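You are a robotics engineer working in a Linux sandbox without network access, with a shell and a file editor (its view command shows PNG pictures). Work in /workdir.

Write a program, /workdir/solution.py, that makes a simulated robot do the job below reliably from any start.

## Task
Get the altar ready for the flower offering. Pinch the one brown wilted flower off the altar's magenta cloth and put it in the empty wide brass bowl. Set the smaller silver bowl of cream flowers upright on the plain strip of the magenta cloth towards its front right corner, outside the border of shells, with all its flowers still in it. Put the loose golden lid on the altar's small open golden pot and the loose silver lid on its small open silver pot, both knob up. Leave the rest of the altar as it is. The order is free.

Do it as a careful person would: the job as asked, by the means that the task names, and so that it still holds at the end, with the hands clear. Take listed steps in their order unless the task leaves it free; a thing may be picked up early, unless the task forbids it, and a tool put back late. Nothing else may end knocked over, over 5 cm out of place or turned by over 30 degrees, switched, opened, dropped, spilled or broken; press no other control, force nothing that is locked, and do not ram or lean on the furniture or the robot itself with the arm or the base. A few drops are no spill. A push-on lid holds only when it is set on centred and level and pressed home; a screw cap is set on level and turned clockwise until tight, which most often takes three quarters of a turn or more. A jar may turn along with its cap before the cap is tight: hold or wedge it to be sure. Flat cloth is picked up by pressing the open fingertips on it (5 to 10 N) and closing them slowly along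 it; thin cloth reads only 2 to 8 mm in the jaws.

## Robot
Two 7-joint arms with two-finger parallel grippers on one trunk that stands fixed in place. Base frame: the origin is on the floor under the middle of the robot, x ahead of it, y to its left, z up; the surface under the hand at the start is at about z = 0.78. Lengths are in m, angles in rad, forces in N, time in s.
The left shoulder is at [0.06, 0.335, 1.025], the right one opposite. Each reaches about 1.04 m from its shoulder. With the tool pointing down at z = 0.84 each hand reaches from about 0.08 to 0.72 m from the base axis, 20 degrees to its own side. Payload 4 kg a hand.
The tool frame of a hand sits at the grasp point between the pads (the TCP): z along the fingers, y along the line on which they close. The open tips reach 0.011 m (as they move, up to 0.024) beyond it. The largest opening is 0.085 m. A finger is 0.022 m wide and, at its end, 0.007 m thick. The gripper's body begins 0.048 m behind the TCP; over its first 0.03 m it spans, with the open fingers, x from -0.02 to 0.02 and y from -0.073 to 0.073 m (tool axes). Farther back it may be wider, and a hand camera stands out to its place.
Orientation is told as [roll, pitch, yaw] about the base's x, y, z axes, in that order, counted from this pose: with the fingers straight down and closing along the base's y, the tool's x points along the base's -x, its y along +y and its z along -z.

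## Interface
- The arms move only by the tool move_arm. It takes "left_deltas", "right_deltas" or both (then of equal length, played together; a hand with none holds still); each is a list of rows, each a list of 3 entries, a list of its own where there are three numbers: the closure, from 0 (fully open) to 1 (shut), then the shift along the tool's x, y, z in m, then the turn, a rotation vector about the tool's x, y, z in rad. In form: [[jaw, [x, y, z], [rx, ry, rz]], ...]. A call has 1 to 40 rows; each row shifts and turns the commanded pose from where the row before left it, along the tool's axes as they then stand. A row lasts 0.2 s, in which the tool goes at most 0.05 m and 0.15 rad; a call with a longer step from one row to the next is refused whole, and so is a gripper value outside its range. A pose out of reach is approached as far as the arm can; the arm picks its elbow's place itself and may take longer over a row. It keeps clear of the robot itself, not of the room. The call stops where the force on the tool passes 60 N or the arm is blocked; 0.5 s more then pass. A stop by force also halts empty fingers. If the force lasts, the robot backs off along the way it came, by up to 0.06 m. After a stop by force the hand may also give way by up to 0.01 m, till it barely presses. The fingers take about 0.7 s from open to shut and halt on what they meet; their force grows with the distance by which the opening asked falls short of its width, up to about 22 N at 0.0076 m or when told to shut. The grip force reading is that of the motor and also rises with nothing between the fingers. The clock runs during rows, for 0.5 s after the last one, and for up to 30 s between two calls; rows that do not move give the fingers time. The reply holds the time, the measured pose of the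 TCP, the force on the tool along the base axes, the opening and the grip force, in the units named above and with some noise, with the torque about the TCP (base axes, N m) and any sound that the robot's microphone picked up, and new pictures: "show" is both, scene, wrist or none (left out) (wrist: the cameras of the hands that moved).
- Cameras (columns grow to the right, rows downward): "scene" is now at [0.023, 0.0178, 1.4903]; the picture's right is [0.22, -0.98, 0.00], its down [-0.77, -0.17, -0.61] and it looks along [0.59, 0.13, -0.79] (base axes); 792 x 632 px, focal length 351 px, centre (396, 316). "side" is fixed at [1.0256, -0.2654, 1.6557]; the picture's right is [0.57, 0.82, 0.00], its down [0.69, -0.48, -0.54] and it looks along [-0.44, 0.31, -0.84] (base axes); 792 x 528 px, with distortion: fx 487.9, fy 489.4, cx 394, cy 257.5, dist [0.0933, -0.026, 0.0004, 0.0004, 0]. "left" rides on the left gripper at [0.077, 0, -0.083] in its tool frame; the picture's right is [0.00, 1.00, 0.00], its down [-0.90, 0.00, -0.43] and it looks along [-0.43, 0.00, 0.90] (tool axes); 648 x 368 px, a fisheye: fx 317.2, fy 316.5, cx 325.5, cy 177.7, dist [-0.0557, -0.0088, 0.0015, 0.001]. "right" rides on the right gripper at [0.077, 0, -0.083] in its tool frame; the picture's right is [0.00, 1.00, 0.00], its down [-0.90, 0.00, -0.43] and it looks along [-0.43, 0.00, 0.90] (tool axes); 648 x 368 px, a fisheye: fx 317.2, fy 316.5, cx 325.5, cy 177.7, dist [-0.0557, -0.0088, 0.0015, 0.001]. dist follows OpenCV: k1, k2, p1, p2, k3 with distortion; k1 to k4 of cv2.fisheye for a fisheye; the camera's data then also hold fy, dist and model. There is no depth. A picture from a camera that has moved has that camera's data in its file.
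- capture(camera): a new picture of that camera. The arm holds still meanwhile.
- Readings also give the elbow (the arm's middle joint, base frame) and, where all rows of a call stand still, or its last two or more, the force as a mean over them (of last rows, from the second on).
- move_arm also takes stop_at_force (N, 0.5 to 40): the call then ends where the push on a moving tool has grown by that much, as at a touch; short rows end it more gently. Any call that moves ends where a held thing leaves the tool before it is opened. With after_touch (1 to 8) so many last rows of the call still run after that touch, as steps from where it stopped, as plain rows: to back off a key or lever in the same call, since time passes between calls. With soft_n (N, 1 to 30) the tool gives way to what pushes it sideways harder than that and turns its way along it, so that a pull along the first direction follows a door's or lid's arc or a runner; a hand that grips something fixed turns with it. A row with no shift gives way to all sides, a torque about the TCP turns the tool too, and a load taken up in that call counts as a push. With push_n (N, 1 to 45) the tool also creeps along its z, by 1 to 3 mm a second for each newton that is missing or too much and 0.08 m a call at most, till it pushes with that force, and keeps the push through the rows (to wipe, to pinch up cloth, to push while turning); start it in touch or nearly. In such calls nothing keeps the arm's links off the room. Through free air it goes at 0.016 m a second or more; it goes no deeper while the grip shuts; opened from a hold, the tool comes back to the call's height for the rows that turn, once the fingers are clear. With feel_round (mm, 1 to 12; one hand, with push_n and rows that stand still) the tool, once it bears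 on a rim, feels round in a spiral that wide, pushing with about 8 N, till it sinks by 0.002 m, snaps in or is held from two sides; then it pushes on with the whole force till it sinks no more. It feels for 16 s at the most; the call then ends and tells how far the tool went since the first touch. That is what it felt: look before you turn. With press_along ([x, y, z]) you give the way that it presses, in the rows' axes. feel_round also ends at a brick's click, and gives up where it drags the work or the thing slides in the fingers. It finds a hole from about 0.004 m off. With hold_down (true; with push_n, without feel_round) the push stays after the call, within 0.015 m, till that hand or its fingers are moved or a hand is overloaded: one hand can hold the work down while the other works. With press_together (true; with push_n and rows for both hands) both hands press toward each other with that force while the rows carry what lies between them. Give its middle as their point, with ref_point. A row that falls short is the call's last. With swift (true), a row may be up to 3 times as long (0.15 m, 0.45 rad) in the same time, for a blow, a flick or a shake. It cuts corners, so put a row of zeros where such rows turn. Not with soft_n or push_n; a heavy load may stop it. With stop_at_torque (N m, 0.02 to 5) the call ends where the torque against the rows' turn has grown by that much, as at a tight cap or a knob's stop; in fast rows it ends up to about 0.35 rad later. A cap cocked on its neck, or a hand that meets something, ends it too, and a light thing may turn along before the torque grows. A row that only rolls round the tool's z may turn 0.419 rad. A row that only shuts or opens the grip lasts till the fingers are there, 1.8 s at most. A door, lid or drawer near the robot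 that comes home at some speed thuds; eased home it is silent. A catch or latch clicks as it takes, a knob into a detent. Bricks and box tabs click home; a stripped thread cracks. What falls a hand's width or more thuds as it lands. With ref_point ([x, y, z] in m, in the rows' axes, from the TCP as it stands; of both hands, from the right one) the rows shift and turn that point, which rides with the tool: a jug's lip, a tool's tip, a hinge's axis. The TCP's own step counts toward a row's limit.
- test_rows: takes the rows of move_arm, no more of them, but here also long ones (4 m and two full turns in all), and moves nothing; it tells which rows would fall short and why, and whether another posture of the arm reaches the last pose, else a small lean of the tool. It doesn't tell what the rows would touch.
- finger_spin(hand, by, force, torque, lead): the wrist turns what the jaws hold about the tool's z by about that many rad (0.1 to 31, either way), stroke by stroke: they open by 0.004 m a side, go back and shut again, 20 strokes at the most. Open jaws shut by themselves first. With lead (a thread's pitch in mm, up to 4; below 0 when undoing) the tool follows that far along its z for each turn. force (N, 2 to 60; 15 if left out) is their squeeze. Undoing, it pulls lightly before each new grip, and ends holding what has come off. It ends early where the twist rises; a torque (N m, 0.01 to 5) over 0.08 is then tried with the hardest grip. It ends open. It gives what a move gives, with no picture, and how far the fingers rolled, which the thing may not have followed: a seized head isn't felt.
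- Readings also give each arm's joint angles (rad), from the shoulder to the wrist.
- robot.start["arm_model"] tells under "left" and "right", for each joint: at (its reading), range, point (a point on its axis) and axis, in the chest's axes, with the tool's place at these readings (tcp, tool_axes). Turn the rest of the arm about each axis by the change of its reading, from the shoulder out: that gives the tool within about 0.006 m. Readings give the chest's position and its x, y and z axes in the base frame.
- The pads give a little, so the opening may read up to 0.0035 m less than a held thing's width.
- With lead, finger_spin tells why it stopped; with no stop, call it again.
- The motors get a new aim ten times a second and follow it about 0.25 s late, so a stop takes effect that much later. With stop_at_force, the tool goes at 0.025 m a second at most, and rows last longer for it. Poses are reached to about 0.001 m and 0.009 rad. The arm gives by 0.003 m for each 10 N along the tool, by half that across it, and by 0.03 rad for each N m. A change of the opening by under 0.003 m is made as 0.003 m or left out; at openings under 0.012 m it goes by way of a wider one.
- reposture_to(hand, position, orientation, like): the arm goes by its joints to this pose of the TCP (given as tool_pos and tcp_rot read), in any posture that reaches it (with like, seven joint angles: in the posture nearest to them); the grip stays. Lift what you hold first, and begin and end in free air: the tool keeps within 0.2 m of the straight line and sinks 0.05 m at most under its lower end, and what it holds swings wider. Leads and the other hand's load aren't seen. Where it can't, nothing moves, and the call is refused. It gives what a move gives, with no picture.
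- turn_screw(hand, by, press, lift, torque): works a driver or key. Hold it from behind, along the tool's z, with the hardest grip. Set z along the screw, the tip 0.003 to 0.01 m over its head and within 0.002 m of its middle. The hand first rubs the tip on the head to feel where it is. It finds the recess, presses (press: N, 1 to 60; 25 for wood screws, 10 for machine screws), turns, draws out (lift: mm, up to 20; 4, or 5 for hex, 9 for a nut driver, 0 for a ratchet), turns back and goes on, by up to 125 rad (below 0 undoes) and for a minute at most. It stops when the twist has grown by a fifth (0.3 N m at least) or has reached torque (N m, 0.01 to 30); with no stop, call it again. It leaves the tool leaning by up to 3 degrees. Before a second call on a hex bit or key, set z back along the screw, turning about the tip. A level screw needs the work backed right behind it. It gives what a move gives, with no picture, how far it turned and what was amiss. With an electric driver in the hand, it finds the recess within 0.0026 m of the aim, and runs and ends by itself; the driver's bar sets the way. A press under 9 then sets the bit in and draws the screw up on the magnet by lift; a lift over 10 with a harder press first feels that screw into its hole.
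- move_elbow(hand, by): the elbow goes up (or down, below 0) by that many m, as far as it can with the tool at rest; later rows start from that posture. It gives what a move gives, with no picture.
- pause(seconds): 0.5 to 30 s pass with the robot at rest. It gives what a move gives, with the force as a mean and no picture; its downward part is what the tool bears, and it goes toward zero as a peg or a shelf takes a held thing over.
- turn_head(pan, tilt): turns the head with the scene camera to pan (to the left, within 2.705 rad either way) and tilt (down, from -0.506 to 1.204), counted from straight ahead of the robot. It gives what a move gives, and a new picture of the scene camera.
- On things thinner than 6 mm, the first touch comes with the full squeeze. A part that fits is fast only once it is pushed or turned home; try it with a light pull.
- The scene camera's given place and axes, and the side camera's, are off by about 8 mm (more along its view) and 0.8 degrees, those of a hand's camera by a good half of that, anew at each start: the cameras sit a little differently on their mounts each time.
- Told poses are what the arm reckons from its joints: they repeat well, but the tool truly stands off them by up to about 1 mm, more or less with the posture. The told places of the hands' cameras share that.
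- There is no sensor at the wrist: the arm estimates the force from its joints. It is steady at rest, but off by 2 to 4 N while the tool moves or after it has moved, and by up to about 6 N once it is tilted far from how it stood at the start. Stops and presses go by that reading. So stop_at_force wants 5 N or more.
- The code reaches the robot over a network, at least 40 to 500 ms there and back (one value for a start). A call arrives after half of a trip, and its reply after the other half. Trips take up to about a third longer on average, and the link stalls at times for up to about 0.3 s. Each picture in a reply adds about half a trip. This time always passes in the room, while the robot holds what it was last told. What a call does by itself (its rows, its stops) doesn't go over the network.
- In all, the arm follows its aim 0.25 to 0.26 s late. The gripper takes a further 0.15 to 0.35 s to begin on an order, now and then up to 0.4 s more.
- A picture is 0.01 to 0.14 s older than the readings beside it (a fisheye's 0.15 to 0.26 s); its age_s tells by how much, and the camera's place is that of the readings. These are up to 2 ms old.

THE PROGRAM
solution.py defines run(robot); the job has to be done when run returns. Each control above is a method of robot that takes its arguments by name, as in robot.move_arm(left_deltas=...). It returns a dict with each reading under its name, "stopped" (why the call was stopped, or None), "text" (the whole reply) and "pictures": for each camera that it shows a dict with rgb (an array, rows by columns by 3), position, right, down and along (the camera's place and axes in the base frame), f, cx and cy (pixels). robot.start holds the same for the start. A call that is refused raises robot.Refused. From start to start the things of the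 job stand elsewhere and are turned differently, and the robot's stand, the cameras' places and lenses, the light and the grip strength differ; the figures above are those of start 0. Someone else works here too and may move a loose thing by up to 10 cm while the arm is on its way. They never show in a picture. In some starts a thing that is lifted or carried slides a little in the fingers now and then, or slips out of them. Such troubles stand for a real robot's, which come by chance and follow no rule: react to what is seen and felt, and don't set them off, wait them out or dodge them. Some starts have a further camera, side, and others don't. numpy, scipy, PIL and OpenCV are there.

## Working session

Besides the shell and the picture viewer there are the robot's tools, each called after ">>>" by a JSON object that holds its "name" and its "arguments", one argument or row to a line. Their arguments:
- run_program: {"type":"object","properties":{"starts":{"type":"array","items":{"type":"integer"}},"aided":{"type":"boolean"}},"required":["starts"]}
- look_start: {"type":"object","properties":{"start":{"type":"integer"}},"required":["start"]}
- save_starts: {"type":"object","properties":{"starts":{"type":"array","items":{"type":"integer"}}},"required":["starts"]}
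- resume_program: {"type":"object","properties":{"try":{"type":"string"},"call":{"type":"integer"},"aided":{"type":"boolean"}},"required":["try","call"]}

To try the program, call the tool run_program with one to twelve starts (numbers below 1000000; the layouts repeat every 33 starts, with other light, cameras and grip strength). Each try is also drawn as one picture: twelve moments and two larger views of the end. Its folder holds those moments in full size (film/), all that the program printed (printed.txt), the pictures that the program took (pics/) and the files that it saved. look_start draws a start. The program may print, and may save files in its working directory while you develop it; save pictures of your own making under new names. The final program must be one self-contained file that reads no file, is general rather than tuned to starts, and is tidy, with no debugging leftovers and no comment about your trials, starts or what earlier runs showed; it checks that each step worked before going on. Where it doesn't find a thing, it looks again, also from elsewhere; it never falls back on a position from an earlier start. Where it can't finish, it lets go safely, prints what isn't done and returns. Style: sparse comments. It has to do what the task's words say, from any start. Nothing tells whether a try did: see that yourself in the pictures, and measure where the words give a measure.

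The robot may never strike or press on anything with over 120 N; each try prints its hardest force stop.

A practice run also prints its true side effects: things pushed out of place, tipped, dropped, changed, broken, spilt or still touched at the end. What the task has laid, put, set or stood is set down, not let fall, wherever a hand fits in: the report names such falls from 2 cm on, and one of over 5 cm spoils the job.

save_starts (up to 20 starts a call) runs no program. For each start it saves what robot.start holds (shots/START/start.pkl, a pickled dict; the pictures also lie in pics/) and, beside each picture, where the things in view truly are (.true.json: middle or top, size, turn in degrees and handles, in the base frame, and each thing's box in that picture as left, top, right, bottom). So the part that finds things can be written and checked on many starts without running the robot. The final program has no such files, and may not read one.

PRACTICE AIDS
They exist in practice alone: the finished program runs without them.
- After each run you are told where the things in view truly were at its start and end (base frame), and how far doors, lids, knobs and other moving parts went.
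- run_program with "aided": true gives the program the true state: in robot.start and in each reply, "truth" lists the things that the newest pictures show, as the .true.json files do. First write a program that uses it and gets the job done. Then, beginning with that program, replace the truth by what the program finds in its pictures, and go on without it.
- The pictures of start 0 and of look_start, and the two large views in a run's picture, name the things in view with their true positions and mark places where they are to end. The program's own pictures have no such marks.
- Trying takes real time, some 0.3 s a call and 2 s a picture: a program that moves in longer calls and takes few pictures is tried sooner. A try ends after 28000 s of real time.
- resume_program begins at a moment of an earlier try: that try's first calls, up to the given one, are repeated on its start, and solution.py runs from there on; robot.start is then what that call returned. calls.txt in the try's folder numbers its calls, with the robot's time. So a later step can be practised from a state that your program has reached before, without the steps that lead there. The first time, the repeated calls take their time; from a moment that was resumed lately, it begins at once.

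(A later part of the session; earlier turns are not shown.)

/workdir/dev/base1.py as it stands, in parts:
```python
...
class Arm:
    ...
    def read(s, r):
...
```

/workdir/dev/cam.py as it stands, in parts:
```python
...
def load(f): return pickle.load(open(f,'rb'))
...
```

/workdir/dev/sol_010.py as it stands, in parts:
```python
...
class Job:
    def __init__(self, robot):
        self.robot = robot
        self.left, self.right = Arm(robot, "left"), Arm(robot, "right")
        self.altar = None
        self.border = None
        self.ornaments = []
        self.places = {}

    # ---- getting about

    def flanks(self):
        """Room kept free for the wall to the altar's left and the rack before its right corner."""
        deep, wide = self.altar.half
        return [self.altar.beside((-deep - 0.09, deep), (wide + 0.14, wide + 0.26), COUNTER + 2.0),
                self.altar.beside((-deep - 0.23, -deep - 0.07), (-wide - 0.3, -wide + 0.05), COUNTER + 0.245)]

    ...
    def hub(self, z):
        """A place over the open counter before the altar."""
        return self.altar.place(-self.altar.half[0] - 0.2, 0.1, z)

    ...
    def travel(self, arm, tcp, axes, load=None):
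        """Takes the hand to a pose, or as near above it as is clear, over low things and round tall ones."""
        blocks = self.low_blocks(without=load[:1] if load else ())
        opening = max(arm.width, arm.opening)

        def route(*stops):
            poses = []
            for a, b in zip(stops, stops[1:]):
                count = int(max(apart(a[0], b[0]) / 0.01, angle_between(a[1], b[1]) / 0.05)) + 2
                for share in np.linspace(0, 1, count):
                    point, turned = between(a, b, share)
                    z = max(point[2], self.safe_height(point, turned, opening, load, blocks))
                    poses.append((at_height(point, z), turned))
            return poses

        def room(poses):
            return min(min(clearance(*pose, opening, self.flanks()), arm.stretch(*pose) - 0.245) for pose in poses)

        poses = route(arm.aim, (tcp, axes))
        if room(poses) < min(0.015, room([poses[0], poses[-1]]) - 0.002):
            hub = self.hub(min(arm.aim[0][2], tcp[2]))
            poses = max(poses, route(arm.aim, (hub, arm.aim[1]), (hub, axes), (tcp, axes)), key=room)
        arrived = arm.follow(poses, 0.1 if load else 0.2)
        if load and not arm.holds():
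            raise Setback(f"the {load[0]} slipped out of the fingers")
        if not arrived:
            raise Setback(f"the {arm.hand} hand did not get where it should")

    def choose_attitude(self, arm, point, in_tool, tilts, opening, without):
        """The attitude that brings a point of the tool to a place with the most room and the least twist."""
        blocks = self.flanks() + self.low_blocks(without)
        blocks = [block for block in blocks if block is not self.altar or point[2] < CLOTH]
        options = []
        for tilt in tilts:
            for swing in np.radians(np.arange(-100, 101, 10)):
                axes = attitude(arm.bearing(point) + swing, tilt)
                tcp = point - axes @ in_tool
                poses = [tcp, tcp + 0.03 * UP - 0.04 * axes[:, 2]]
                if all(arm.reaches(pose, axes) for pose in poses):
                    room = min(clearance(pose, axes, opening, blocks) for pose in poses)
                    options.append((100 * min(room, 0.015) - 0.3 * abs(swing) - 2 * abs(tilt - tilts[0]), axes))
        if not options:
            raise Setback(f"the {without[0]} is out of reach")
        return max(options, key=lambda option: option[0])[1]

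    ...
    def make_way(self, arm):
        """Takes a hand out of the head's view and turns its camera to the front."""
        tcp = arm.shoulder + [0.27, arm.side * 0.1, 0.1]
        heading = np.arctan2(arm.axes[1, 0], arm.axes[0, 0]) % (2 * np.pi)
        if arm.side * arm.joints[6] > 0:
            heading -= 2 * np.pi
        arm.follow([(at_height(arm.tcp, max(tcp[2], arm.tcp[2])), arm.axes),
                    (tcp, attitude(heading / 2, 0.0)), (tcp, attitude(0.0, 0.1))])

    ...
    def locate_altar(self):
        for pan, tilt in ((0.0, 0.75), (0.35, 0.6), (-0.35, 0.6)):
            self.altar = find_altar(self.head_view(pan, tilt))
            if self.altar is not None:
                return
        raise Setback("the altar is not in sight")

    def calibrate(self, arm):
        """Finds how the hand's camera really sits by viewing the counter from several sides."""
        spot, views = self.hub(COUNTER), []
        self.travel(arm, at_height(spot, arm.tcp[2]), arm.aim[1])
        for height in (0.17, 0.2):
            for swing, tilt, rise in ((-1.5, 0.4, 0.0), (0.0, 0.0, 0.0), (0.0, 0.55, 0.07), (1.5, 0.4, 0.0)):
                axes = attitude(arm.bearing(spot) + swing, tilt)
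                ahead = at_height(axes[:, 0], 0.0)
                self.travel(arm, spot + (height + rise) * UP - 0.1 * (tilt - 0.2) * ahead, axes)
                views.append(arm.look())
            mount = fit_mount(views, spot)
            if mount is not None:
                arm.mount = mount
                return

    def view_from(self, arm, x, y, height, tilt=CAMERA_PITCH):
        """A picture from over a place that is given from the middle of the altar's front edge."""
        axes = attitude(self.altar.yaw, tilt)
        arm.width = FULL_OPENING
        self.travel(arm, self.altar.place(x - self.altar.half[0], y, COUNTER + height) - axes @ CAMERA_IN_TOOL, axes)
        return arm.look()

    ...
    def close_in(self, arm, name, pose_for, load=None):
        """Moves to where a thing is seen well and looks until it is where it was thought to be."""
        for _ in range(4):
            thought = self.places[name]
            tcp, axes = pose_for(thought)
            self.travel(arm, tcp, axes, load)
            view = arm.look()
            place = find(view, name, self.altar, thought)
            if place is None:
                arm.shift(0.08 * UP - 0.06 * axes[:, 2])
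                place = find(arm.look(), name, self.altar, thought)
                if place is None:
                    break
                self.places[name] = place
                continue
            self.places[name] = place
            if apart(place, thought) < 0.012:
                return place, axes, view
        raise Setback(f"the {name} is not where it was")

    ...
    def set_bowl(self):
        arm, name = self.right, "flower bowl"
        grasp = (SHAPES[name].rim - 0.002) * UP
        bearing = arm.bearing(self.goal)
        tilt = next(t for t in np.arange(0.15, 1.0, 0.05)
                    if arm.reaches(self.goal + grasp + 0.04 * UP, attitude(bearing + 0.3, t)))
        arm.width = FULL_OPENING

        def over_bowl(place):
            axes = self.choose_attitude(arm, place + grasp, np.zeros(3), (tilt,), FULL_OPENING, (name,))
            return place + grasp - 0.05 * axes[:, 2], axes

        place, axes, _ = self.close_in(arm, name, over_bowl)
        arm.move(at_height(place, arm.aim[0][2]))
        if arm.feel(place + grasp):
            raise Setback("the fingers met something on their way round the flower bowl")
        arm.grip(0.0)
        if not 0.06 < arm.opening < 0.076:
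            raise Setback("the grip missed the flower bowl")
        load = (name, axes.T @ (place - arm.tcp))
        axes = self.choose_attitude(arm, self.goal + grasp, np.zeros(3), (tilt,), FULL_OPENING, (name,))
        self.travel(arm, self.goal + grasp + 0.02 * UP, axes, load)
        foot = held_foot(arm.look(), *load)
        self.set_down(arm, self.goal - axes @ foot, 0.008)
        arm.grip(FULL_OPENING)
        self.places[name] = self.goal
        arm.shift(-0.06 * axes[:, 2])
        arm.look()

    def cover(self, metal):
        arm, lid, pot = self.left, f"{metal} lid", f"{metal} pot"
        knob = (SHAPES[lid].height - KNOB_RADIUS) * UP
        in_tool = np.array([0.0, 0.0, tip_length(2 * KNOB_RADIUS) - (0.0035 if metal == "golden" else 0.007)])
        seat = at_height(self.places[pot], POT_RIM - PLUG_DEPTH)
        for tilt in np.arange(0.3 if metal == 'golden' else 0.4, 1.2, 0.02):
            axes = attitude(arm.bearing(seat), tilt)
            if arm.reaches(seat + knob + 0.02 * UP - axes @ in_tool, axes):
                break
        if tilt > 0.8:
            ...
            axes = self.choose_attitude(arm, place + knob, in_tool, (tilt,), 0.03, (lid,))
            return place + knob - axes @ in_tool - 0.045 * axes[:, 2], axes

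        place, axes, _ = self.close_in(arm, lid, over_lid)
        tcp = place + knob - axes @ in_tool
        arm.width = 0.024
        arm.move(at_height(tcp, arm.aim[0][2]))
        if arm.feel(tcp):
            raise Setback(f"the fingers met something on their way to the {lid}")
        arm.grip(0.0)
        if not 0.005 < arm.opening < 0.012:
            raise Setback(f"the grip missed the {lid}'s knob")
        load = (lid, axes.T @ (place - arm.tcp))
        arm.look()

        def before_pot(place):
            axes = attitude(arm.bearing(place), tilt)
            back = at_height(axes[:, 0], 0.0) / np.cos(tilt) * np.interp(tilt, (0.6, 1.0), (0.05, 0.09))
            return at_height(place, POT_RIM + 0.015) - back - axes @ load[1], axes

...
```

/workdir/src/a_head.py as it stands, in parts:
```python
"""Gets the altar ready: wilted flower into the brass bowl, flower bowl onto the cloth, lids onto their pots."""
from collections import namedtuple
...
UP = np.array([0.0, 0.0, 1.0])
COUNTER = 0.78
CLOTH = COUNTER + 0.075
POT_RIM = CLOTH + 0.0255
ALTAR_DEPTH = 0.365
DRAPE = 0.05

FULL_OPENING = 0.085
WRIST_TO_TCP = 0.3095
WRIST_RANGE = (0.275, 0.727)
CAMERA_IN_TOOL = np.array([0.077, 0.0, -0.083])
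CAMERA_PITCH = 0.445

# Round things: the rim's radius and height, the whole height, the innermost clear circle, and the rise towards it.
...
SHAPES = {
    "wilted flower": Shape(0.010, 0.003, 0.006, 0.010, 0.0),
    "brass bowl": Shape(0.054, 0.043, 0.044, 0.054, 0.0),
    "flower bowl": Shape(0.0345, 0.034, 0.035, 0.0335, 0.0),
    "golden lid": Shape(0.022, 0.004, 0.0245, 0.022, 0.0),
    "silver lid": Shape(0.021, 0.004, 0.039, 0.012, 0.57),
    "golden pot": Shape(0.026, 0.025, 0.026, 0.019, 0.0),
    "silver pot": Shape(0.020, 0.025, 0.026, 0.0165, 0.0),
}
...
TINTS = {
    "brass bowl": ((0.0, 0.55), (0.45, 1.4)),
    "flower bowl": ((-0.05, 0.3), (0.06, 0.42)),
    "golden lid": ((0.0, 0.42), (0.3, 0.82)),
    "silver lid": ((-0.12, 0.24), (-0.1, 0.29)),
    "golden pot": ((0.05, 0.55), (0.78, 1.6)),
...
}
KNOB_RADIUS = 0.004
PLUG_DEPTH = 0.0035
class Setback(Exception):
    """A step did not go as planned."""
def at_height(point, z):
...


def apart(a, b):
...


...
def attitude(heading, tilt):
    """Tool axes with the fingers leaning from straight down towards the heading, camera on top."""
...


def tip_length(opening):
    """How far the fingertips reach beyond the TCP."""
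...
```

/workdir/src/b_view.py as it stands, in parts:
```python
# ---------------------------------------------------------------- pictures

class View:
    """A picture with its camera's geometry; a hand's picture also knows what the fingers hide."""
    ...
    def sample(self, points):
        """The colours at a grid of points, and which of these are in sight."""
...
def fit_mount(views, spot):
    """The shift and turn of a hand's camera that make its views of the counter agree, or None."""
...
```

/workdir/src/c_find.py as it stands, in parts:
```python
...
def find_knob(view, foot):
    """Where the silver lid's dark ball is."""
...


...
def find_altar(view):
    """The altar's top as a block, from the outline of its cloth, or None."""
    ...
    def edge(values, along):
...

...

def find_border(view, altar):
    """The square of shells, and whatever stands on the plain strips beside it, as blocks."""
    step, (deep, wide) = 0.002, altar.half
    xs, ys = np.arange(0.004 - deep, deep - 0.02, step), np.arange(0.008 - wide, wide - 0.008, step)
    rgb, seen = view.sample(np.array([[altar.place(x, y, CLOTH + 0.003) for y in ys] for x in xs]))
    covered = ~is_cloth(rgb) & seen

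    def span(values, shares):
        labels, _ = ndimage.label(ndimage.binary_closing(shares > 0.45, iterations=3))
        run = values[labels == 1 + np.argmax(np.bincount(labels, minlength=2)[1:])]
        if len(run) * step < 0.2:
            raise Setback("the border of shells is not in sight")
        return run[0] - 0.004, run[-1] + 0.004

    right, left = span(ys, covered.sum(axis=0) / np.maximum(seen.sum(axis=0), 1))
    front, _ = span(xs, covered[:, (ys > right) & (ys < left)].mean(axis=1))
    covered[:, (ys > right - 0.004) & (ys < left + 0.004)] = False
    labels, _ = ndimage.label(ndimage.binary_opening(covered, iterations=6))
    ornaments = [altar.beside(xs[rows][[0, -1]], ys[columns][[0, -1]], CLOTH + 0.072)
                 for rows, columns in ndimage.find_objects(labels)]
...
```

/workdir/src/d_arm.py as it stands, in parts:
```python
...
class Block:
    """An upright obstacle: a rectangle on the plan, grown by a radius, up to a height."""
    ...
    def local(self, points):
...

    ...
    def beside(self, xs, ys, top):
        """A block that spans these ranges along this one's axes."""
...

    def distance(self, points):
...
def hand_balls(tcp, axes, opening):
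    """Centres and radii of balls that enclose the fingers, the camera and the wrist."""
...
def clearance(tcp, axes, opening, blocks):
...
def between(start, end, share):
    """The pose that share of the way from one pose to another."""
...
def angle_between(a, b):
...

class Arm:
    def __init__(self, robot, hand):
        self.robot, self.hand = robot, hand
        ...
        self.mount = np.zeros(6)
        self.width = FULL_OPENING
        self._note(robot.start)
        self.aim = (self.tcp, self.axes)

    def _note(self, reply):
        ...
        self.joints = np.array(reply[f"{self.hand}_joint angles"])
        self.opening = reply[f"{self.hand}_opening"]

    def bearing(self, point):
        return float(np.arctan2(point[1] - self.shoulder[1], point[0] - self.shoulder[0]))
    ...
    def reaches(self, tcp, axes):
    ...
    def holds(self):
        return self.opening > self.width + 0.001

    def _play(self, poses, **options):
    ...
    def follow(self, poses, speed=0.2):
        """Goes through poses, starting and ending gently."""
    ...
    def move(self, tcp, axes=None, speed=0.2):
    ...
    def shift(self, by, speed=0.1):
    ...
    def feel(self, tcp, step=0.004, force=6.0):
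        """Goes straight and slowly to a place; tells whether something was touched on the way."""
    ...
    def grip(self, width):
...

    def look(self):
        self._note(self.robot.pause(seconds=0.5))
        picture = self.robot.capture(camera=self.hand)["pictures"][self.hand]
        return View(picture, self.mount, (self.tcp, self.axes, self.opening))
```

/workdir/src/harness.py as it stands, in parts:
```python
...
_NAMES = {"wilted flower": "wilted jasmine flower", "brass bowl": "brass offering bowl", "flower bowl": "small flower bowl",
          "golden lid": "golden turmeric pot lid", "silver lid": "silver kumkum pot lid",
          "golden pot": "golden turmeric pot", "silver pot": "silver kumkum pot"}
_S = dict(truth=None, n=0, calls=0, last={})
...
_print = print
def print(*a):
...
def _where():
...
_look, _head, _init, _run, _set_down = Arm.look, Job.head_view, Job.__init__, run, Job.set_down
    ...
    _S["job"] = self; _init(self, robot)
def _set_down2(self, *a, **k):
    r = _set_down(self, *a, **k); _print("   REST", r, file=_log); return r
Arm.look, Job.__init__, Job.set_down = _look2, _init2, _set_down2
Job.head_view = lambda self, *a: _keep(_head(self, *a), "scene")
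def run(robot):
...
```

```bash
cd /workdir && python3 - <<'E'
s=open('src/a_head.py').read()
s=s.replace('DRAPE = 0.05','DRAPE = 0.06')
open('src/a_head.py','w').write(s)
s=open('src/c_find.py').read()
s=s.replace('def find_border(view, altar):\n    """The square of shells, and whatever stands on the plain strips beside it, as blocks."""','def find_border(view, altar, known):\n    """The square of shells, and whatever stands on the plain strips beside it but the known things, as blocks."""')
s=s.replace('''    rgb, seen = view.sample(np.array([[altar.place(x, y, CLOTH + 0.003) for y in ys] for x in xs]))
''','''    points = np.array([[altar.place(x, y, CLOTH + 0.003) for y in ys] for x in xs])
    rgb, seen = view.sample(points)
''')
s=s.replace('''= False
    labels, _ = ndimage.label(ndimage.binary_opening(covered''','''= False
    for block in known:
        covered &= block.distance(points) > 0.006
    labels, _ = ndimage.label(ndimage.binary_opening(covered''')
open('src/c_find.py','w').write(s)
s=open('src/d_arm.py').read()
s=s.replace('''        self.opening = reply[f"{self.hand}_opening"]
''','''        self.opening = reply[f"{self.hand}_opening"]
        self.squeeze = reply[f"{self.hand}_grip_force"]
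''')
s=s.replace('''        return self.opening > self.width + 0.001
''','''        return self.squeeze > 0.6 and self.opening > 0.003
''')
s=s.replace('''        self.width = FULL_OPENING
        self._note''','''        self.width = FULL_OPENING
        self.load = None
        self._note''')
s=s.replace('''    def look(self):
        self._note(self.robot.pause(seconds=0.5))
''','''    def rest(self):
        self._note(self.robot.pause(seconds=0.5))
        self.aim = (self.tcp, self.axes)

    def look(self):
        self.rest()
''')
s=s.replace('class Arm:','''# What a hand carries: its name, its foot in the tool's axes, and the pose in which it was taken up.
Load = namedtuple("Load", "name foot origin")


class Arm:''')
open('src/d_arm.py','w').write(s)
E
cat > src/e_job.py <<'E'
# ---------------------------------------------------------------- the job

class Job:
    def __init__(self, robot):
        self.robot = robot
        self.left, self.right = Arm(robot, "left"), Arm(robot, "right")
        self.altar = None
        self.border = None
        self.ornaments = []
        self.places = {}

    # ---- getting about

    def flanks(self):
        """Room kept free for the wall to the altar's left and the rack before its right corner."""
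        deep, wide = self.altar.half
        return [self.altar.beside((-deep - 0.095, deep), (wide + 0.15, wide + 0.27), COUNTER + 2.0),
                self.altar.beside((-deep - 0.235, -deep - 0.075), (-wide - 0.3, -wide + 0.04), COUNTER + 0.245)]

    def things(self, without=()):
        return [Block(place, place[2] + SHAPES[name].height, SHAPES[name].radius)
                for name, place in self.places.items() if name not in without]

    def low_blocks(self, without=()):
        deep, wide = self.altar.half
        blocks = [self.altar, self.altar.beside((-deep - 0.13, deep), (wide + 0.05, wide + 0.15), COUNTER + 0.05)]
        if self.border is not None:
            blocks += [self.border, Block(self.border.middle, CLOTH + 0.08, 0.095)]
        return blocks + self.things(without) + self.ornaments

    def hub(self, z):
        """A place over the open counter before the altar."""
        return self.altar.place(-self.altar.half[0] - 0.2, 0.1, z)

    def safe_height(self, arm, tcp, axes, blocks):
        """The lowest height of the TCP at which hand and load pass over what stands here, the elbow not cramped."""
        centres, radii = hand_balls(tcp, axes, max(arm.width, arm.opening))
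        lowest = centres[:, 2] - radii
        if arm.load:
            centres = np.vstack([centres, tcp + axes @ arm.load.foot])
            radii, lowest = np.append(radii, SHAPES[arm.load.name].radius), np.append(lowest, centres[-1, 2])
        floor = np.full(len(radii), COUNTER + 0.018)
        for block in blocks:
            floor = np.maximum(floor, block.top - 2.0 * np.maximum(block.distance(centres) - radii - 0.012, 0.0))
        rise = np.max(floor + 0.012 - lowest)
        wrist = tcp - WRIST_TO_TCP * axes[:, 2] - arm.shoulder
        lacking = (WRIST_RANGE[0] - 0.015) ** 2 - wrist[0] ** 2 - wrist[1] ** 2
        return tcp[2] + (max(rise, np.sqrt(lacking) - wrist[2]) if lacking > 0 else rise)

    def travel(self, arm, tcp, axes):
        """Takes the hand to a pose, or as near above it as is clear, over low things and round tall ones."""
        blocks, flanks = self.low_blocks(without=arm.load[:1] if arm.load else ()), self.flanks()

        def route(*stops):
            poses = []
            for a, b in zip(stops, stops[1:]):
                count = int(max(apart(a[0], b[0]) / 0.01, angle_between(a[1], b[1]) / 0.05)) + 2
                for share in np.linspace(0, 1, count):
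                    point, turned = between(a, b, share)
                    poses.append((at_height(point, max(point[2], self.safe_height(arm, point, turned, blocks))), turned))
            return poses

        def cost(poses):
            rooms = [min(clearance(*pose, max(arm.width, arm.opening), flanks), 0.02) for pose in poses]
            points = np.array([point for point, _ in poses])
            return np.linalg.norm(np.diff(points, axis=0) * [1, 1, 3], axis=1).sum() - 100 * min(rooms)

        routes = [route(arm.aim, (tcp, axes))]
        for aside in ([0.0, 0.1, 0.0], [0.0, 0.0, 0.0], [0.08, 0.0, 0.0]):
            hub = self.hub(min(arm.aim[0][2], tcp[2])) + aside
            swung = Rotation.from_rotvec((arm.bearing(hub) - arm.bearing(arm.aim[0])) * UP).as_matrix() @ arm.aim[1]
            routes += [route(arm.aim, (hub, swung), (tcp, axes)), route(arm.aim, (hub, swung), (hub, axes), (tcp, axes))]
        arrived = arm.follow(min(routes, key=cost), 0.1 if arm.load else 0.2)
        self.check_load(arm)
        if not arrived:
            raise Setback(f"the {arm.hand} hand did not get where it should")

    def choose_attitude(self, arm, point, in_tool, tilts, opening, without):
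        """The attitude that brings a point of the tool to a place with the most room and the least twist."""
        blocks = self.flanks() + self.low_blocks(without)
        blocks = [block for block in blocks if block is not self.altar or point[2] < CLOTH]
        options = []
        for tilt in tilts:
            for swing in np.radians(np.arange(-100, 101, 10)):
                axes = attitude(arm.bearing(point) + swing, tilt)
                tcp = point - axes @ in_tool
                poses = [tcp, tcp + 0.03 * UP - 0.04 * axes[:, 2]]
                if all(arm.reaches(pose, axes) for pose in poses):
                    room = min(clearance(pose, axes, opening, blocks) for pose in poses)
                    options.append((100 * min(room, 0.015) - 0.3 * abs(swing) - 2 * abs(tilt - tilts[0]), axes))
        if not options:
            raise Setback(f"the {without[0]} is out of reach")
        return max(options, key=lambda option: option[0])[1]

    def make_way(self, arm):
        """Takes a hand out of the head's view and turns its camera to the front."""
        tcp = arm.shoulder + [0.27, arm.side * 0.1, 0.1]
        heading = np.arctan2(arm.axes[1, 0], arm.axes[0, 0]) % (2 * np.pi)
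        if arm.side * arm.joints[6] > 0:
            heading -= 2 * np.pi
        arm.follow([(at_height(arm.tcp, max(tcp[2], arm.tcp[2])), arm.axes),
                    (tcp, attitude(heading / 2, 0.0)), (tcp, attitude(0.0, 0.1))])

    def park(self, arm):
        tcp, axes = arm.shoulder + [0.27, arm.side * 0.1, 0.1], attitude(0.0, 0.1)
        self.travel(arm, self.hub(tcp[2]), axes)
        arm.move(tcp)

    # ---- looking

    def head_view(self, pan, tilt):
        self.robot.turn_head(pan=pan, tilt=tilt)
        return View(self.robot.capture(camera="scene")["pictures"]["scene"])

    def locate_altar(self):
        for pan, tilt in ((0.0, 0.75), (0.35, 0.6), (-0.35, 0.6)):
            self.altar = find_altar(self.head_view(pan, tilt))
            if self.altar is not None:
                return
        raise Setback("the altar is not in sight")

    def calibrate(self, arm):
        """Finds how the hand's camera really sits by viewing the counter from several sides."""
        spot, views = self.hub(COUNTER), []
        self.travel(arm, at_height(spot, arm.tcp[2]), arm.aim[1])
        for height in (0.17, 0.2):
            for swing, tilt, rise in ((-1.5, 0.4, 0.0), (0.0, 0.0, 0.0), (0.0, 0.55, 0.07), (1.5, 0.4, 0.0)):
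                axes = attitude(arm.bearing(spot) + swing, tilt)
                ahead = at_height(axes[:, 0], 0.0)
                self.travel(arm, spot + (height + rise) * UP - 0.1 * (tilt - 0.2) * ahead, axes)
                views.append(arm.look())
            mount = fit_mount(views, spot)
            if mount is not None:
                arm.mount = mount
                return

    def view_from(self, arm, x, y, height, tilt):
        """A picture from over a place that is given from the middle of the altar's front edge."""
        axes = attitude(self.altar.yaw, tilt)
        arm.width = FULL_OPENING
        self.travel(arm, self.altar.place(x - self.altar.half[0], y, COUNTER + height) - axes @ CAMERA_IN_TOOL, axes)
        return arm.look()

    def spot(self, view, name, levels, near=None, reach=None):
        """The merit and place of the best sighting of a thing on the counter or the cloth, or None."""
        deep, wide = self.altar.half
        others = self.things(without=(name, name.replace("pot", "lid"), name.replace("lid", "pot")))

        def on_counter(points):
            x, y = np.moveaxis(self.altar.local(points), -1, 0)
            return (x < -deep) & (y > -wide - 0.06) & (y < wide + 0.32)

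        def on_cloth(points):
            taken = [] if name.endswith("pot") else others + self.ornaments
            if not name.endswith("lid") and name != "flower bowl":
                taken.append(self.border)
            return np.all([self.altar.distance(points) < 0.01, *(block.distance(points) > 0 for block in taken)], axis=0)

        sightings = []
        for level in levels:
            middle = at_height(view.position if near is None else near, level)
            area = (middle, reach or min(view.position[2] - level, 0.4), on_counter if level == COUNTER else on_cloth)
            sightings.append(find_flower(view, *area) if name == "wilted flower" else find_round(view, name, *area))
        return max(filter(None, sightings), key=lambda sighting: sighting[0], default=None)

    def survey(self, arm):
        """Looks over the altar and the counter on a hand's side and notes what stands where."""
        view = self.view_from(arm, *VIEWPOINTS[arm.hand][0])
        if arm is self.right:
            self.altar = find_altar(view) or self.altar
            self.border, _ = find_border(view, self.altar, [])
        self.ornaments = []
        sightings = [(name, self.spot(view, name, [CLOTH]))
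                     for name in (["wilted flower"] if arm is self.right else ["golden pot", "silver pot"])]
        for viewpoint in VIEWPOINTS[arm.hand][1:3]:
            counter = self.view_from(arm, *viewpoint)
            sightings += [(name, self.spot(counter, name, [COUNTER])) for name in TINTS
                          if not name.endswith("pot") and self.places.get(name, UP * COUNTER)[2] == COUNTER]
        for name, (_, place) in sorted((pair for pair in sightings if pair[1]), key=lambda pair: pair[1][0]):
            self.places[name] = place
        _, self.ornaments = find_border(view, self.altar, self.things())

    def search(self, arm, name, levels):
        """Looks for a thing from one place after another, the nearest to where it was last seen first."""
        last = self.altar.local(self.places.pop(name, arm.tcp)) + [self.altar.half[0], 0.0]
        best = None
        for viewpoint in sorted(VIEWPOINTS[arm.hand], key=lambda viewpoint: apart(viewpoint, last)):
            sighting = self.spot(self.view_from(arm, *viewpoint), name, levels)
            if sighting and best and apart(sighting[1], best[1]) < 0.01 or sighting and sighting[0] > 0.8:
                best = sighting
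                break
            best = max(filter(None, (best, sighting)), key=lambda sighting: sighting[0], default=None)
        if best is None:
            raise Setback(f"the {name} is nowhere to be seen")
        self.places[name] = best[1]

    def close_in(self, arm, name, pose_for):
        """Moves to where a thing is seen well and looks until it is where it was thought to be."""
        for _ in range(4):
            thought = self.places[name]
            tcp, axes = pose_for(thought)
            self.travel(arm, tcp, axes)
            view = arm.look()
            sighting = self.spot(view, name, [thought[2]], thought, 0.012)
            if sighting:
                self.places[name] = sighting[1]
                return sighting[1], axes, view
            arm.shift(0.06 * UP - 0.06 * axes[:, 2])
            sighting = self.spot(arm.look(), name, [thought[2]], thought, 0.13)
            if sighting is None:
                break
            self.places[name] = sighting[1]
        self.missing.add(name)
        raise Setback(f"the {name} is not where it was")

    # ---- handling

    def take_up(self, arm, name, place):
        arm.load = Load(name, arm.axes.T @ (place - arm.tcp), (arm.tcp, arm.axes))

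    def check_load(self, arm):
        if arm.load and not arm.holds():
            arm.rest()
            if not arm.holds():
                name, arm.load = arm.load.name, None
                self.places[name] = arm.tcp
                self.missing.add(name)
                raise Setback(f"the {name} slipped out of the fingers")

    def set_down(self, arm, tcp, slack):
        """Lowers the hand to a place, and as much beyond it, until something bears."""
        arm.move(at_height(tcp, arm.aim[0][2]), speed=0.05)
        if not arm.feel(tcp + 0.008 * UP):
            arm.feel(tcp - slack * UP, 0.001, 5.0)
        self.check_load(arm)

    def release(self, arm, width):
        self.places[arm.load.name] = arm.tcp + arm.axes @ arm.load.foot
        arm.load = None
        arm.grip(width)

    def pinch_flower(self, arm, name):
        """Takes a flower with no more force than holds it, the fingertips just clear of what it lies on."""
        arm.width = 0.032

        def over_flower(place):
            axes = self.choose_attitude(arm, place, FINGERTIPS, np.arange(0.05, 0.8, 0.05), arm.width, (name,))
            return place - axes @ FINGERTIPS + 0.03 * UP, axes

        place, axes, _ = self.close_in(arm, name, over_flower)
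        self.set_down(arm, place - axes @ FINGERTIPS + 0.011 * axes[2, 0] * UP, 0.005)
        arm.move(at_height(arm.aim[0], arm.tcp[2] + 0.0028))
        for width in np.arange(0.0192, 0.015, -0.0005):
            arm.grip(width + 0.0045)
            arm.grip(width)
            arm.rest()
            if arm.squeeze > 1.2:
                return self.take_up(arm, name, place)
        self.missing.add(name)
        raise Setback(f"the pinch missed the {name}")

    def lay_flower(self, arm, bowl, height):
        """Lets the held flower go at a height over a bowl's foot."""
        def over_bowl(place):
            axes = self.choose_attitude(arm, place + height * UP, FINGERTIPS, (0.15, 0.05, 0.3, 0.45, 0.6), 0.03,
                                        (bowl, arm.load.name))
            return place - axes @ FINGERTIPS + 0.065 * UP - 0.02 * axes[:, 0], axes

        place, axes, _ = self.close_in(arm, bowl, over_bowl)
        tcp = place + height * UP - axes @ FINGERTIPS
        arm.follow([(at_height(tcp, arm.aim[0][2]), axes), (tcp + 0.02 * UP, axes)], 0.1)
        if arm.feel(tcp) and arm.tcp[2] > tcp[2] + 0.006 and arm.holds():
            raise Setback(f"the fingers met something on their way into the {bowl}")
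        name = arm.load.name
        self.release(arm, 0.03)
        arm.shift(0.07 * UP)
        sighting = self.spot(arm.look(), bowl, [place[2]], place, 0.02)
        if sighting is None:
            self.missing.update((name, bowl))
            raise Setback(f"the {bowl} was moved")

    def clear_flower(self, arm):
        self.pinch_flower(arm, "wilted flower")
        self.lay_flower(arm, "brass bowl", 0.01)

    def set_bowl(self, arm):
        name = "flower bowl"
        grasp = (SHAPES[name].rim - 0.002) * UP
        front, right = self.altar.local(self.border.place(*-self.border.half, 0.0))
        goal = self.altar.place(front + 0.07, (right - self.altar.half[1]) / 2, CLOTH)
        tilt = next((tilt for tilt in np.arange(0.15, 1.0, 0.05)
                     if arm.reaches(goal + grasp + 0.04 * UP, attitude(arm.bearing(goal) + 0.3, tilt))), 1.0)
        arm.width = FULL_OPENING

        def over_bowl(place):
            axes = self.choose_attitude(arm, place + grasp, np.zeros(3), (tilt,), FULL_OPENING, (name,))
            return place + grasp - 0.05 * axes[:, 2], axes

        place, axes, _ = self.close_in(arm, name, over_bowl)
        arm.move(at_height(place, arm.aim[0][2]))
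        if arm.feel(place + grasp):
            raise Setback("the fingers met something on their way round the flower bowl")
        arm.grip(0.06)
        if not (arm.holds() and arm.opening < 0.076):
            raise Setback("the grip missed the flower bowl")
        self.take_up(arm, name, place)
        axes = self.choose_attitude(arm, goal + grasp, np.zeros(3), (tilt,), FULL_OPENING, (name,))
        self.travel(arm, goal + grasp + 0.02 * UP, axes)
        foot = held_foot(arm.look(), name, arm.load.foot)
        self.set_down(arm, goal - axes @ foot, 0.012)
        self.release(arm, FULL_OPENING)
        arm.shift(0.03 * UP - 0.03 * axes[:, 2])
        sighting = self.spot(arm.look(), name, [CLOTH], goal, 0.01)
        if sighting is None:
            self.missing.add(name)
            raise Setback("the flower bowl does not stand where it should")
        self.places[name] = sighting[1]

    def cover(self, arm, metal):
        lid, pot = f"{metal} lid", f"{metal} pot"
        knob = (SHAPES[lid].height - KNOB_RADIUS) * UP
        in_tool = np.array([0.0, 0.0, tip_length(2 * KNOB_RADIUS) - (0.0035 if metal == "golden" else 0.007)])
        seat = at_height(self.places[pot], POT_RIM - PLUG_DEPTH)
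        for tilt in np.arange(0.3 if metal == "golden" else 0.4, 1.2, 0.02):
            axes = attitude(arm.bearing(seat), tilt)
            if arm.reaches(seat + knob + 0.02 * UP - axes @ in_tool, axes):
                break
        if tilt > 0.8:
            in_tool[0] = -0.004
        arm.width = 0.05

        def over_lid(place):
            axes = self.choose_attitude(arm, place + knob, in_tool, (tilt,), 0.03, (lid,))
            return place + knob - axes @ in_tool - 0.045 * axes[:, 2], axes

        def before_pot(place):
            axes = attitude(arm.bearing(place), tilt)
            back = at_height(axes[:, 0], 0.0) / np.cos(tilt) * np.interp(tilt, (0.6, 1.0), (0.05, 0.09))
            return at_height(place, POT_RIM + 0.015) - back - axes @ arm.load.foot, axes

        place, axes, _ = self.close_in(arm, lid, over_lid)
        tcp = place + knob - axes @ in_tool
        arm.width = 0.024
        arm.move(at_height(tcp, arm.aim[0][2]))
        if arm.feel(tcp):
            raise Setback(f"the fingers met something on their way to the {lid}")
        arm.grip(0.0)
        if not (arm.holds() and arm.opening < 0.012):
            raise Setback(f"the grip missed the {lid}'s knob")
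        self.take_up(arm, lid, place)

        place, axes, view = self.close_in(arm, pot, before_pot)
        foot = held_foot(view, lid, arm.load.foot * [1, 0, 1])
        seat = at_height(place, POT_RIM - PLUG_DEPTH)
        self.travel(arm, seat + 0.012 * UP - axes @ foot, axes)
        arm.rest()
        self.set_down(arm, seat - arm.axes @ foot, 0.0)
        self.release(arm, 0.056)
        self.settle_lid(arm, lid, seat, in_tool)

    def settle_lid(self, arm, lid, seat, in_tool):
        """Looks at a lid that was let go on its pot, and eases it towards the middle until it lies level."""
        height = arm.tcp[2]
        for _ in range(6):
            arm.shift(-0.012 * arm.axes[:, 2])
            view = arm.look()
            sighting = find_round(view, lid, seat, 0.012, lambda points: True)
            if sighting is None:
                self.missing.add(lid)
                raise Setback(f"the {lid} is not on its pot")
            foot = sighting[1]
            knob = find_knob(view, foot) if lid == "silver lid" else foot
            if apart(foot, seat) > (0.0045 if lid == "silver lid" else 0.0025):
                ease = seat - foot
            elif apart(knob, foot) > 0.0014:
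                ease = at_height(knob - foot, 0.0) * 0.002 / apart(knob, foot)
                seat = foot + ease
            else:
                self.places[lid] = foot
                arm.shift(0.02 * UP - 0.02 * arm.axes[:, 2])
                return
            arm.width = 0.024
            arm.move(at_height(knob - arm.axes @ in_tool, height), speed=0.05)
            arm.grip(0.0)
            arm.follow([(arm.aim[0] + 0.001 * UP + share * ease, arm.aim[1]) for share in (0, 1)], 0.01)
            arm.grip(0.056)
        raise Setback(f"the {lid} does not lie level")

    # ---- the whole

    def let_go(self, arm):
        """Puts what the hand holds back where it came from, and lifts the hand clear."""
        if arm.load and arm.holds():
            tcp, axes = arm.load.origin
            try:
                self.travel(arm, tcp + 0.02 * UP, axes)
            except Setback:
                tcp = at_height(arm.tcp, tcp[2])
            arm.rest()
            arm.feel(at_height(arm.tcp, tcp[2]))
        arm.load = None
        arm.grip(min(max(arm.width, arm.opening + 0.015), FULL_OPENING))
        if arm.tcp[2] < CLOTH + 0.12:
            arm.shift(0.03 * UP - 0.03 * arm.axes[:, 2])

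    def attempt(self, arm, needs, step, *arguments):
        """Tries a step until it has worked, looking anew for whatever went missing; tells whether it did."""
        for _ in range(5):
            try:
                for name in needs:
                    if name in self.missing or name not in self.places:
                        self.search(arm, name, LEVELS[name])
                        self.missing.discard(name)
                step(arm, *arguments)
                return True
            except (Setback, self.robot.Refused) as setback:
                print(setback)
                arm.rest()
                self.let_go(arm)
        return False


def run(robot):
    job = Job(robot)
    job.make_way(job.left)
    job.make_way(job.right)
    job.locate_altar()
    job.calibrate(job.right)
    job.survey(job.right)
    job.attempt(job.right, ("wilted flower", "brass bowl"), job.clear_flower)
    job.attempt(job.right, ("flower bowl",), job.set_bowl)
    job.park(job.right)
    job.calibrate(job.left)
    job.survey(job.left)
    job.attempt(job.left, ("silver lid", "silver pot"), job.cover, "silver")
    job.attempt(job.left, ("golden lid", "golden pot"), job.cover, "golden")
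    job.view_from(job.left, -0.03, 0.1, 0.47, 0.6)
    job.park(job.left)
E
python3 - <<'E'
s=open('/workdir/src/e_job.py').read()
s=s.replace("        self.places = {}\n","        self.places = {}\n        self.missing = set()\n")
open('/workdir/src/e_job.py','w').write(s)
s=open('/workdir/src/a_head.py').read()
s=s.replace("CAMERA_PITCH = 0.445\n",'''FINGERTIPS = np.array([0.0, 0.0, 0.024])

# Places for a hand's camera, from the middle of the altar's front edge: x, y, height and the hand's tilt.
VIEWPOINTS = {
    "right": [(-0.03, -0.1, 0.5, 0.62), (-0.25, 0.0, 0.34, 0.45), (-0.13, 0.0, 0.34, 0.5),
              (0.06, -0.17, 0.33, 0.5), (-0.1, -0.15, 0.42, 0.4), (-0.16, 0.16, 0.34, 0.45)],
    "left": [(0.05, 0.2, 0.47, 0.72), (-0.28, 0.24, 0.34, 0.42), (-0.15, 0.2, 0.34, 0.47),
             (-0.3, 0.42, 0.34, 0.4), (-0.3, 0.02, 0.34, 0.42), (-0.14, 0.0, 0.34, 0.47),
             (-0.02, 0.24, 0.33, 0.5), (0.2, 0.2, 0.37, 0.8)],
}
''').replace("KNOB_RADIUS = 0.004",'''LEVELS = {name: [CLOTH] if name.endswith("pot") else [COUNTER] if name == "brass bowl" else [COUNTER, CLOTH]
          for name in SHAPES}
KNOB_RADIUS = 0.004''')
open('/workdir/src/a_head.py','w').write(s)
s=open('/workdir/src/harness.py').read()
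s=s.replace('''def _set_down2(self, *a, **k):
    r = _set_down(self, *a, **k); _print("   REST", r, file=_log); return r
Arm.look, Job.__init__, Job.set_down = _look2, _init2, _set_down2
''','''Arm.look, Job.__init__ = _look2, _init2
def _traced(f):
    def g(view, *a):
        r = f(view, *a)
        name = a[0] if isinstance(a[0], str) else "wilted flower"
        t = _S["last"].get(_NAMES.get(name))
        if f.__name__ == "held_foot": _print("     H", name, np.round(a[1] * 1000, 1), np.round(r * 1000, 1), file=_log)
        elif r: _print("     S", name, round(r[0], 2), np.round(r[1], 4), "err", t and np.round((r[1] - t[0])[:2] * 1000, 1), file=_log)
        elif "survey" not in _where(): _print("     S", name, None, file=_log)
        return r
    return g
find_round, find_flower, held_foot = _traced(find_round), _traced(find_flower), _traced(held_foot)
''')
s+='''    L = {k: _S["last"].get(n) for k, n in _NAMES.items()}
    if all(L.values()):
        print("END", *[f"{m} off {apart(L[m + ' lid'][0], L[m + ' pot'][0]) * 1000:.0f} z {L[m + ' lid'][0][2]} tilt {L[m + ' lid'][1]};" for m in ("golden", "silver")],
              f"flower off {apart(L['wilted flower'][0], L['brass bowl'][0]) * 1000:.0f}; bowl off {apart(L['flower bowl'][0], _S['goal']) * 1000:.0f} tilt {L['flower bowl'][1]}")
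'''
open('/workdir/src/harness.py','w').write(s)
E
cat > dev/build.sh <<'E'
#!/bin/bash
cd /workdir; cat src/a_head.py src/b_view.py src/c_find.py src/d_arm.py src/e_job.py "$@" > solution.py; python3 -c "import solution"
E
chmod +x dev/build.sh; dev/build.sh src/harness.py; python3 -m pyflakes solution.py 2>&1 | head
```

```text
python3.13: No module named pyflakes
```

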